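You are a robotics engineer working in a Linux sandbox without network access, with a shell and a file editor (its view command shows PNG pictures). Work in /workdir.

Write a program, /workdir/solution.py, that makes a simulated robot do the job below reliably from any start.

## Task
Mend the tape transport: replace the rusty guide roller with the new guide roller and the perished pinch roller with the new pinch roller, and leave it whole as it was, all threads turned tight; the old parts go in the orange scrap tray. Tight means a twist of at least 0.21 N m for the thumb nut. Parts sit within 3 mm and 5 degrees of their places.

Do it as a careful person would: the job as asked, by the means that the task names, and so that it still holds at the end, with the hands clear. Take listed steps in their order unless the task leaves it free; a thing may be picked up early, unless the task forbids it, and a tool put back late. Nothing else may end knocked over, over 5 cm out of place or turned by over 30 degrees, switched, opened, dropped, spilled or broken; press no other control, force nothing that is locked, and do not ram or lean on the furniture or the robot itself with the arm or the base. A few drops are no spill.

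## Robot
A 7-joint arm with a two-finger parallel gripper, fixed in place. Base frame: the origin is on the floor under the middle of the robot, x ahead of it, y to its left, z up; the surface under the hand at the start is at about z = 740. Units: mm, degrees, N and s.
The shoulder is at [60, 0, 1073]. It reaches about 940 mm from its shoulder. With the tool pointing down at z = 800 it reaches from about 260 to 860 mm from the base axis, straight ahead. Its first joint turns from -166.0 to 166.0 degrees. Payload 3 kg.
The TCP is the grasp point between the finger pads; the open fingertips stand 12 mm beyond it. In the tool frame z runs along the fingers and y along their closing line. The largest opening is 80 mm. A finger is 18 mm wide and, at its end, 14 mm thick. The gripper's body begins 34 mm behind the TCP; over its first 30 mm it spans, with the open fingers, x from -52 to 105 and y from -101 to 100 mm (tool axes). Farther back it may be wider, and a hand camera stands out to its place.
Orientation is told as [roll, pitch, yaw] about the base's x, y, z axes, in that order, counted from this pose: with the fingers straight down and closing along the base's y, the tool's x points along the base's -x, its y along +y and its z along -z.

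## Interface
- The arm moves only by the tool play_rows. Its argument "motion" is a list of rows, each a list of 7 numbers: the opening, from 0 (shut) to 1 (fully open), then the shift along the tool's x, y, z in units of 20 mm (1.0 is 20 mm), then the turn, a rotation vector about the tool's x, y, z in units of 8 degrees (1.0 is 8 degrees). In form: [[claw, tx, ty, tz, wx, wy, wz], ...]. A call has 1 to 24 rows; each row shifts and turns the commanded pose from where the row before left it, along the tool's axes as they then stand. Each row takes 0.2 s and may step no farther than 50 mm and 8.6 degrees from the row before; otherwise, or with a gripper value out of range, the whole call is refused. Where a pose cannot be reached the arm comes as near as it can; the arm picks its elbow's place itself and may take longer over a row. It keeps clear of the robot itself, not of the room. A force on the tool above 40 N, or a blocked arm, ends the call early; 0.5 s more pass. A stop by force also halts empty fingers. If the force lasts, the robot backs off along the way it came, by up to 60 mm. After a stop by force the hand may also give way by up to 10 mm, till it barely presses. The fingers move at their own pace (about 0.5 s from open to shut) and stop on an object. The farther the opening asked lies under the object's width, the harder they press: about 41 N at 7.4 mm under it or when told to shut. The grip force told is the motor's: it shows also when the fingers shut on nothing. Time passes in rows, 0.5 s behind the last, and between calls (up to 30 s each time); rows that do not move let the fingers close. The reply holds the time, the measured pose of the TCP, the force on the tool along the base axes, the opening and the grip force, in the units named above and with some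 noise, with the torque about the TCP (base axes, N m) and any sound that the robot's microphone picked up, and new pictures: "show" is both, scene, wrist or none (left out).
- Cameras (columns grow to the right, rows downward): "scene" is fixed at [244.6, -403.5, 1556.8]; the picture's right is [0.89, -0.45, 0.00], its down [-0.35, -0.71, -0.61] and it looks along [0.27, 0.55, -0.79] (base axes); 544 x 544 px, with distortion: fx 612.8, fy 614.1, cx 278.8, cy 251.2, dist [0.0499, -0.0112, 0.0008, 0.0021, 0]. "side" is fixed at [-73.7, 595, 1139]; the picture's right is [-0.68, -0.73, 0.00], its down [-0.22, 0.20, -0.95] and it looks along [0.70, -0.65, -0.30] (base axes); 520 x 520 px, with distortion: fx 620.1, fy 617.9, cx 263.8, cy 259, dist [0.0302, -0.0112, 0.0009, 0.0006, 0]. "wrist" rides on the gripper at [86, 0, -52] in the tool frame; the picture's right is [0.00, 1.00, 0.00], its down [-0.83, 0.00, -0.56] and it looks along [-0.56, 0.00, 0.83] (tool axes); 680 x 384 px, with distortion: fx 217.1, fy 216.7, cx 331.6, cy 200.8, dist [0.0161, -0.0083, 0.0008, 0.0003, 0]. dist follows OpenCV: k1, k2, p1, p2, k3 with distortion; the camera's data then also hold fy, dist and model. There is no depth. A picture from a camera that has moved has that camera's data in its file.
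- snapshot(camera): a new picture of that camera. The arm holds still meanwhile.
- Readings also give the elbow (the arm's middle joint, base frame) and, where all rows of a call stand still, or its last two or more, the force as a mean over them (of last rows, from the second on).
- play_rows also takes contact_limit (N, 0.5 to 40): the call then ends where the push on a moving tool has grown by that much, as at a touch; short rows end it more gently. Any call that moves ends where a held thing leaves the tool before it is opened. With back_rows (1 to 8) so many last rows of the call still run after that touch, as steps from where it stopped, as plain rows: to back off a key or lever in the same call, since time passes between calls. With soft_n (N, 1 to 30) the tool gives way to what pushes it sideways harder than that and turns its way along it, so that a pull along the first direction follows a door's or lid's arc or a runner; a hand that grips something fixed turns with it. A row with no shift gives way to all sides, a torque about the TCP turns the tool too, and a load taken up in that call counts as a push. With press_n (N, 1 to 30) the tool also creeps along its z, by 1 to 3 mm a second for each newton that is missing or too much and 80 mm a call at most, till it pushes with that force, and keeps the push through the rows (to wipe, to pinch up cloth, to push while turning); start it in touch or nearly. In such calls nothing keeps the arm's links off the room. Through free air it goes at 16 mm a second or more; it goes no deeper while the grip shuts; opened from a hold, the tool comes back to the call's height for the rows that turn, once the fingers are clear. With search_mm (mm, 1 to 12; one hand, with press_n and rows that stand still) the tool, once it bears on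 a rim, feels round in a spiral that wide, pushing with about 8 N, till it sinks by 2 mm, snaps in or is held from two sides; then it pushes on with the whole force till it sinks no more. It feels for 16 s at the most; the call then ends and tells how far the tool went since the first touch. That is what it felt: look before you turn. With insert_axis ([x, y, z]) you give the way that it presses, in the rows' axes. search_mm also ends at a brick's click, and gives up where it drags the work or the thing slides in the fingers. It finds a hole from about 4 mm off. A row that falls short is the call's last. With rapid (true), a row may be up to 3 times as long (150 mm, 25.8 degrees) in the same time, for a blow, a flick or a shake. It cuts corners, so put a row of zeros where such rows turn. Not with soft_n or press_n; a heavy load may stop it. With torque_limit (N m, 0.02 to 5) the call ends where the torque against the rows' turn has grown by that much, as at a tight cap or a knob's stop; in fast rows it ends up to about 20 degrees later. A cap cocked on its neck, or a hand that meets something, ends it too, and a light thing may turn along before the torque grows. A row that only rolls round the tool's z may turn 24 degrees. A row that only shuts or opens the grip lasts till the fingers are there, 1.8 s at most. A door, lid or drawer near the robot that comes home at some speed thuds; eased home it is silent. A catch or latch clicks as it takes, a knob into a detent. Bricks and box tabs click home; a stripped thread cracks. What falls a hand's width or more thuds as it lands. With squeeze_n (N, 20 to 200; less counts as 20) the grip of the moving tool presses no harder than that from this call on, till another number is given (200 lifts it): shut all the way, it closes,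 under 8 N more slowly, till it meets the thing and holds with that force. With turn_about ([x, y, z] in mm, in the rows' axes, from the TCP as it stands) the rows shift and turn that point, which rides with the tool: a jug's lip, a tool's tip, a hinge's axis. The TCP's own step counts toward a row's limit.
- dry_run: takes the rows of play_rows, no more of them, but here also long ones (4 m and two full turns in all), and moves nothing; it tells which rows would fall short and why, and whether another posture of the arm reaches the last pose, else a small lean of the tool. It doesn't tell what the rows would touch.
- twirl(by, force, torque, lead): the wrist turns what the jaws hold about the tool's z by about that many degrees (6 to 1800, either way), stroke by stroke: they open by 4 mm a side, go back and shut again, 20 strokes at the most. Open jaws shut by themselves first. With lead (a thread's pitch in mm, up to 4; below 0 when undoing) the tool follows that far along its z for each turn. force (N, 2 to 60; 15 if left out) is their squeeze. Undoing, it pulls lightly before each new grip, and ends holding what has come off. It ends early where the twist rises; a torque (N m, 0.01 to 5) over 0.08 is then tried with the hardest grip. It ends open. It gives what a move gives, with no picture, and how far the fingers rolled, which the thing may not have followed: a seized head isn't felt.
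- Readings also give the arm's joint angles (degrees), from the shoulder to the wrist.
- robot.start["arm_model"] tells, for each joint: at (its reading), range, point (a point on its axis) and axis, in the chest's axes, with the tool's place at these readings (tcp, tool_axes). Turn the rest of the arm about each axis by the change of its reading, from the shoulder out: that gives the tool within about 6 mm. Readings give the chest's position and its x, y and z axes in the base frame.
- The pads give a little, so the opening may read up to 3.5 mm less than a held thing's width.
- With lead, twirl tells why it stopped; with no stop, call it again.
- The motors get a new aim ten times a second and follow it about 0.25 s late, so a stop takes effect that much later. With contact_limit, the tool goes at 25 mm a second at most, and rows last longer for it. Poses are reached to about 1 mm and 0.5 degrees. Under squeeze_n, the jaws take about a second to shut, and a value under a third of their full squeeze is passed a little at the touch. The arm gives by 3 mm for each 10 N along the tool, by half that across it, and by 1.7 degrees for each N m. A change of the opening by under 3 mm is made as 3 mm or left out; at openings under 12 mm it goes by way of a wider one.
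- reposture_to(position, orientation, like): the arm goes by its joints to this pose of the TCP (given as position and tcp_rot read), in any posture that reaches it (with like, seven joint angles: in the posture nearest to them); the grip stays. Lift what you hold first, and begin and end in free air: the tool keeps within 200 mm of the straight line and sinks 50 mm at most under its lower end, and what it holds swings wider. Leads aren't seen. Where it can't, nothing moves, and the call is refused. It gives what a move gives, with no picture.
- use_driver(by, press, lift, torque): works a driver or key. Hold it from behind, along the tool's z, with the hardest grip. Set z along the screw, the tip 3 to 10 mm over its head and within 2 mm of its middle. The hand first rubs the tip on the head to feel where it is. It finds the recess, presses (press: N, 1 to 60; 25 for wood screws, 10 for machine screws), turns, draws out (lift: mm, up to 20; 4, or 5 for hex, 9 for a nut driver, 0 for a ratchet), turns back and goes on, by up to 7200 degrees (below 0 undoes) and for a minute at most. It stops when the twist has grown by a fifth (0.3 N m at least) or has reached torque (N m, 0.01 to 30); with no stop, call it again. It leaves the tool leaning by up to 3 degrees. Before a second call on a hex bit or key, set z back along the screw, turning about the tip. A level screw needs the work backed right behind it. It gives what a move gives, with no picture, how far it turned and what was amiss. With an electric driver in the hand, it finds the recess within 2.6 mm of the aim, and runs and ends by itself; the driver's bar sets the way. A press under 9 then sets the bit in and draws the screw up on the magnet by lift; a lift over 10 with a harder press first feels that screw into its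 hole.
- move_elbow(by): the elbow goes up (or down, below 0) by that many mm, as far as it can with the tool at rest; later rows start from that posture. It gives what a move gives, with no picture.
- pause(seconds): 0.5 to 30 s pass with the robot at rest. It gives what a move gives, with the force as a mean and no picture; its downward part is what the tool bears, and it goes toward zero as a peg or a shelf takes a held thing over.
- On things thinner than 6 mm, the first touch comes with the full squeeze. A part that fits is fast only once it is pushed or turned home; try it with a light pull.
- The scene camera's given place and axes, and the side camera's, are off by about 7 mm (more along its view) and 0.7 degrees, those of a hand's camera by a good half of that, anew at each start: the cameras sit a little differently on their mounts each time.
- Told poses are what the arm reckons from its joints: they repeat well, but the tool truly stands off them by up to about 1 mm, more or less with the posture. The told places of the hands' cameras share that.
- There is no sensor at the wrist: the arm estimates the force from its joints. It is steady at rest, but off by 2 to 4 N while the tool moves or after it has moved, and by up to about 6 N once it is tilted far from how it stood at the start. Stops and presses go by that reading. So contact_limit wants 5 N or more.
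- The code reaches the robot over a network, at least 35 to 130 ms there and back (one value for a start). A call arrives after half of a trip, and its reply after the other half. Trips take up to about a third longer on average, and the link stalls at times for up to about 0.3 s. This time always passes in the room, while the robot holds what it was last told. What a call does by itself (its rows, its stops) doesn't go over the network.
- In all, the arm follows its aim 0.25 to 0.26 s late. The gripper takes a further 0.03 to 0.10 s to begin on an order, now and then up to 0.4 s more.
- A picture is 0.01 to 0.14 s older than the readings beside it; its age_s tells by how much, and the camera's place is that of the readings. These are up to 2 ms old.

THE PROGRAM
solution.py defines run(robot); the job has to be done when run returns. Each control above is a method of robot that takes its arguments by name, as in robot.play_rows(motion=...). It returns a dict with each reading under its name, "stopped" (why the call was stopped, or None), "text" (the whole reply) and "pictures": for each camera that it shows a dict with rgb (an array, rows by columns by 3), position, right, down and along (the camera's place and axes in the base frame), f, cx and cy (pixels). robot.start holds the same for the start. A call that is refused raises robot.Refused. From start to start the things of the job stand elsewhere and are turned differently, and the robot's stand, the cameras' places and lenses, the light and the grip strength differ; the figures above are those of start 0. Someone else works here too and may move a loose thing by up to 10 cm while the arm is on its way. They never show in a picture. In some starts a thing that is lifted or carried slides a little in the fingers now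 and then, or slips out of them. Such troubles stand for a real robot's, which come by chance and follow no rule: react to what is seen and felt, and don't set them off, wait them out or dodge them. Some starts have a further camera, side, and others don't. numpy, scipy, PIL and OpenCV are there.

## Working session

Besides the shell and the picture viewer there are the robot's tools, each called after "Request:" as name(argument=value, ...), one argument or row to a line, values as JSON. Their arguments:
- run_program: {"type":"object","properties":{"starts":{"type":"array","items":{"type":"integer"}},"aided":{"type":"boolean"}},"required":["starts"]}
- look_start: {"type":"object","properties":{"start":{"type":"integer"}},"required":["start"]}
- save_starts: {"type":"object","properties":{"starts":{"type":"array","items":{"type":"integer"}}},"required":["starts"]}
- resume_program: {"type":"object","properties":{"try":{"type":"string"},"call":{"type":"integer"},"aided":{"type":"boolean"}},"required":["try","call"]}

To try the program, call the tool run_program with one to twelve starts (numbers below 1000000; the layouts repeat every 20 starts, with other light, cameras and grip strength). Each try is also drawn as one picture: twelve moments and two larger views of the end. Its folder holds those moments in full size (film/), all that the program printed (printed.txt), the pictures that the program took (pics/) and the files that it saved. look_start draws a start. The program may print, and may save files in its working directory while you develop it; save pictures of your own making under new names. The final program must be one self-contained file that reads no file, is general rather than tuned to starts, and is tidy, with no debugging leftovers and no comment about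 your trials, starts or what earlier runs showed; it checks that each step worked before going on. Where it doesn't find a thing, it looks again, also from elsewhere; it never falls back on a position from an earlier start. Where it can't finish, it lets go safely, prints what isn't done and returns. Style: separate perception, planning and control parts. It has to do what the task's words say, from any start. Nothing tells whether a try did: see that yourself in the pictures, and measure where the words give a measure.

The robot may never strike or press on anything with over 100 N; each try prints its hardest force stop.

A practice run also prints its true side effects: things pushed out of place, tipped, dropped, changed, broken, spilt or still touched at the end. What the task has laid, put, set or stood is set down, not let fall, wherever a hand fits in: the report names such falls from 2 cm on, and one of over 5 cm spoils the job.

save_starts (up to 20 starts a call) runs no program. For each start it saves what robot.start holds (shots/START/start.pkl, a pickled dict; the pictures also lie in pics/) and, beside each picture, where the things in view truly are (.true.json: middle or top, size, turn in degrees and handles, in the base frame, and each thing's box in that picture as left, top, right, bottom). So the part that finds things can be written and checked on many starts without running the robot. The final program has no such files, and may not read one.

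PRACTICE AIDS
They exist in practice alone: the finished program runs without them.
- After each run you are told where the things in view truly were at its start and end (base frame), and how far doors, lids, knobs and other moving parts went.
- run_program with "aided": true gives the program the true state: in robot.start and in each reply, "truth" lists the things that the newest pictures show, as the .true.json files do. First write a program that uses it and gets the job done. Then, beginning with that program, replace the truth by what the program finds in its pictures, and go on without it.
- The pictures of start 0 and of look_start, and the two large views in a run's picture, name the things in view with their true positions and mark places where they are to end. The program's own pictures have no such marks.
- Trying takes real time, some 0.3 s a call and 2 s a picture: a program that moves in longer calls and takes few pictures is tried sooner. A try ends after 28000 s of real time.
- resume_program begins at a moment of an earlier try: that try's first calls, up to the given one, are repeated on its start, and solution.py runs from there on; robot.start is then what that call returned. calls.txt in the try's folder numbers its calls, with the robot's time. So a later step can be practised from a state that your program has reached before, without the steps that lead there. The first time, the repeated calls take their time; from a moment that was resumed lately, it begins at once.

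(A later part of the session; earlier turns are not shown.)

View /workdir/runs/056_start4013/film.png

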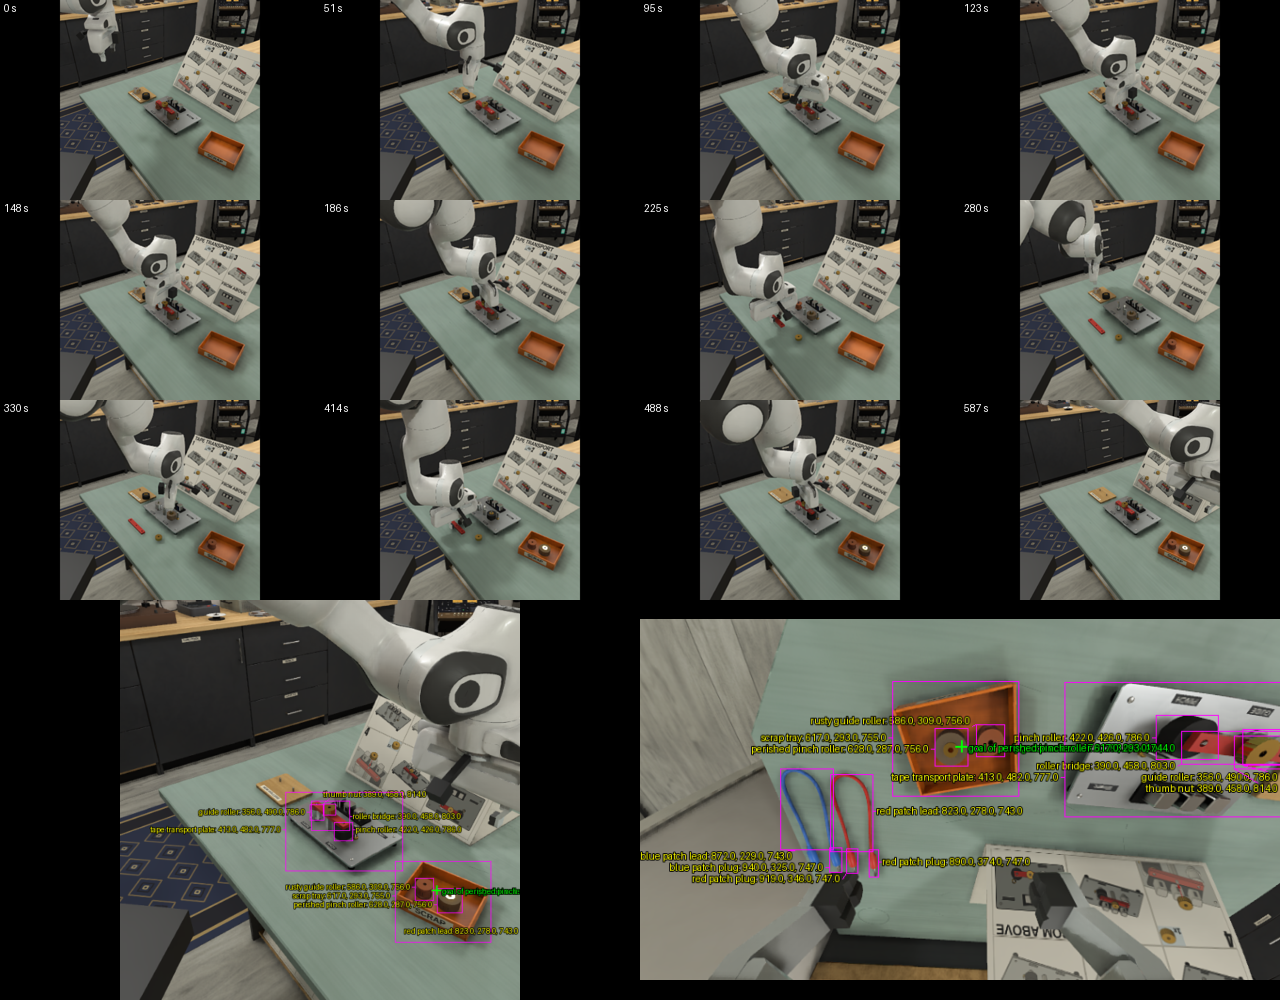

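```bash
cd /workdir && for d in runs/055_start40* runs/056_start40*; do echo "$d $(md5sum < $d/solution.py | cut -c1-8) $(tr '\n' '|' < $d/printed.txt)"; done; echo; cut -c1-220 runs/056_start4013/calls.txt | sed -n 1,140p
```

```text
runs/055_start4000 495cc686 The tape transport is mended.|
runs/055_start4001 495cc686 The tape transport is mended.|
runs/055_start4002 495cc686 The tape transport is mended.|
runs/055_start4003 495cc686 The tape transport is mended.|
runs/055_start4004 495cc686 Trying again: the fingers missed the roller bridge.|Trying again: the roller bridge isn't where it was.|The tape transport is mended.|
runs/055_start4005 495cc686 The tape transport is mended.|
runs/055_start4006 495cc686 The tape transport is mended.|
runs/055_start4007 495cc686 The tape transport is mended.|
runs/055_start4008 495cc686 The tape transport is mended.|
runs/055_start4009 495cc686 The tape transport is mended.|
runs/056_start4010 495cc686 The tape transport is mended.|
runs/056_start4011 495cc686 Trying again: the roller bridge isn't where it was.|The tape transport is mended.|
runs/056_start4012 495cc686 The tape transport is mended.|
runs/056_start4013 495cc686 Trying again: the perished pinch roller didn't come free.|The tape transport is mended.|
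runs/056_start4014 495cc686 Trying again: the fingers missed the roller bridge.|Trying again: the roller bridge isn't where it was.|The tape transport is mended.|
runs/056_start4015 495cc686 The tape transport is mended.|
runs/056_start4016 495cc686 The tape transport is mended.|
runs/056_start4017 495cc686 The tape transport is mended.|
runs/056_start4018 495cc686 The tape transport is mended.|
runs/056_start4019 495cc686 The tape transport is mended.|

1 14.5 s play_rows
2 14.6 s snapshot
3 33.8 s play_rows
4 33.9 s snapshot
5 37.4 s play_rows
6 37.5 s snapshot
7 40.9 s play_rows
8 41.0 s snapshot
9 44.1 s play_rows
10 44.2 s snapshot
11 50.8 s play_rows
12 50.9 s snapshot
13 55.6 s play_rows
14 55.7 s snapshot
15 60.7 s play_rows
16 60.8 s snapshot
17 89.3 s play_rows
18 89.4 s snapshot
19 91.6 s play_rows
20 93.0 s play_rows
21 94.9 s play_rows
22 96.1 s play_rows
23 97.7 s play_rows
24 98.7 s play_rows
25 101.5 s play_rows
26 103.0 s play_rows
27 105.8 s play_rows
28 106.7 s play_rows
29 107.7 s play_rows
30 110.5 s play_rows
31 111.5 s play_rows
32 114.3 s play_rows
33 115.1 s play_rows
34 116.1 s play_rows
35 118.9 s play_rows
36 119.8 s play_rows
37 122.6 s play_rows
38 123.6 s play_rows
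39 126.6 s play_rows
40 127.6 s play_rows
41 130.4 s play_rows
42 131.2 s play_rows
43 132.2 s play_rows
44 135.1 s play_rows
45 136.1 s play_rows
46 138.9 s play_rows
47 139.9 s play_rows
48 143.5 s play_rows
49 145.3 s play_rows
50 148.1 s play_rows
51 149.1 s play_rows
52 152.0 s play_rows
53 153.0 s play_rows
54 155.8 s play_rows
55 156.8 s play_rows
56 157.8 s play_rows
57 160.6 s play_rows
58 161.6 s play_rows
59 164.5 s play_rows
60 165.3 s play_rows
61 166.3 s play_rows
62 169.1 s play_rows
63 170.3 s play_rows
64 173.2 s play_rows
65 173.9 s play_rows
66 175.0 s play_rows
67 177.8 s play_rows
68 178.8 s play_rows
69 181.6 s play_rows
70 182.4 s play_rows
71 183.5 s play_rows
72 186.3 s play_rows
73 187.5 s play_rows
74 188.7 s play_rows
75 188.8 s snapshot
76 193.3 s play_rows
77 193.5 s snapshot
78 195.2 s play_rows
79 196.1 s play_rows
80 198.3 s play_rows
81 199.9 s play_rows
82 200.7 s play_rows
83 202.5 s play_rows
84 204.0 s play_rows
85 205.5 s play_rows
86 205.6 s snapshot
87 210.3 s play_rows
88 210.5 s snapshot
89 212.1 s play_rows
90 213.5 s play_rows
91 215.5 s play_rows
92 216.8 s play_rows
93 217.8 s play_rows
94 219.0 s play_rows
95 220.8 s play_rows
96 221.0 s snapshot
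97 225.2 s play_rows
98 226.0 s play_rows
99 226.1 s snapshot
100 227.9 s play_rows
101 230.1 s play_rows
102 231.3 s play_rows
103 232.3 s play_rows
104 234.3 s play_rows
105 235.8 s play_rows
106 237.2 s play_rows
107 237.3 s snapshot
108 240.3 s play_rows
109 240.5 s snapshot
110 242.2 s play_rows
111 243.4 s play_rows
112 246.0 s play_rows
113 247.2 s play_rows
114 248.2 s play_rows
115 249.4 s play_rows
116 252.0 s play_rows
117 252.1 s snapshot
118 256.8 s play_rows
119 256.9 s snapshot
120 258.8 s play_rows
121 261.3 s play_rows
122 262.7 s play_rows
123 263.7 s play_rows
124 266.0 s play_rows
125 267.1 s play_rows
126 268.5 s play_rows
127 268.7 s snapshot
128 274.6 s play_rows
129 276.1 s play_rows
130 276.9 s play_rows
131 277.1 s snapshot
132 278.8 s play_rows
133 278.9 s snapshot
134 280.4 s play_rows
135 281.8 s play_rows
136 284.0 s play_rows
137 285.2 s play_rows
138 286.2 s play_rows
139 287.4 s play_rows
140 289.0 s play_rows
```

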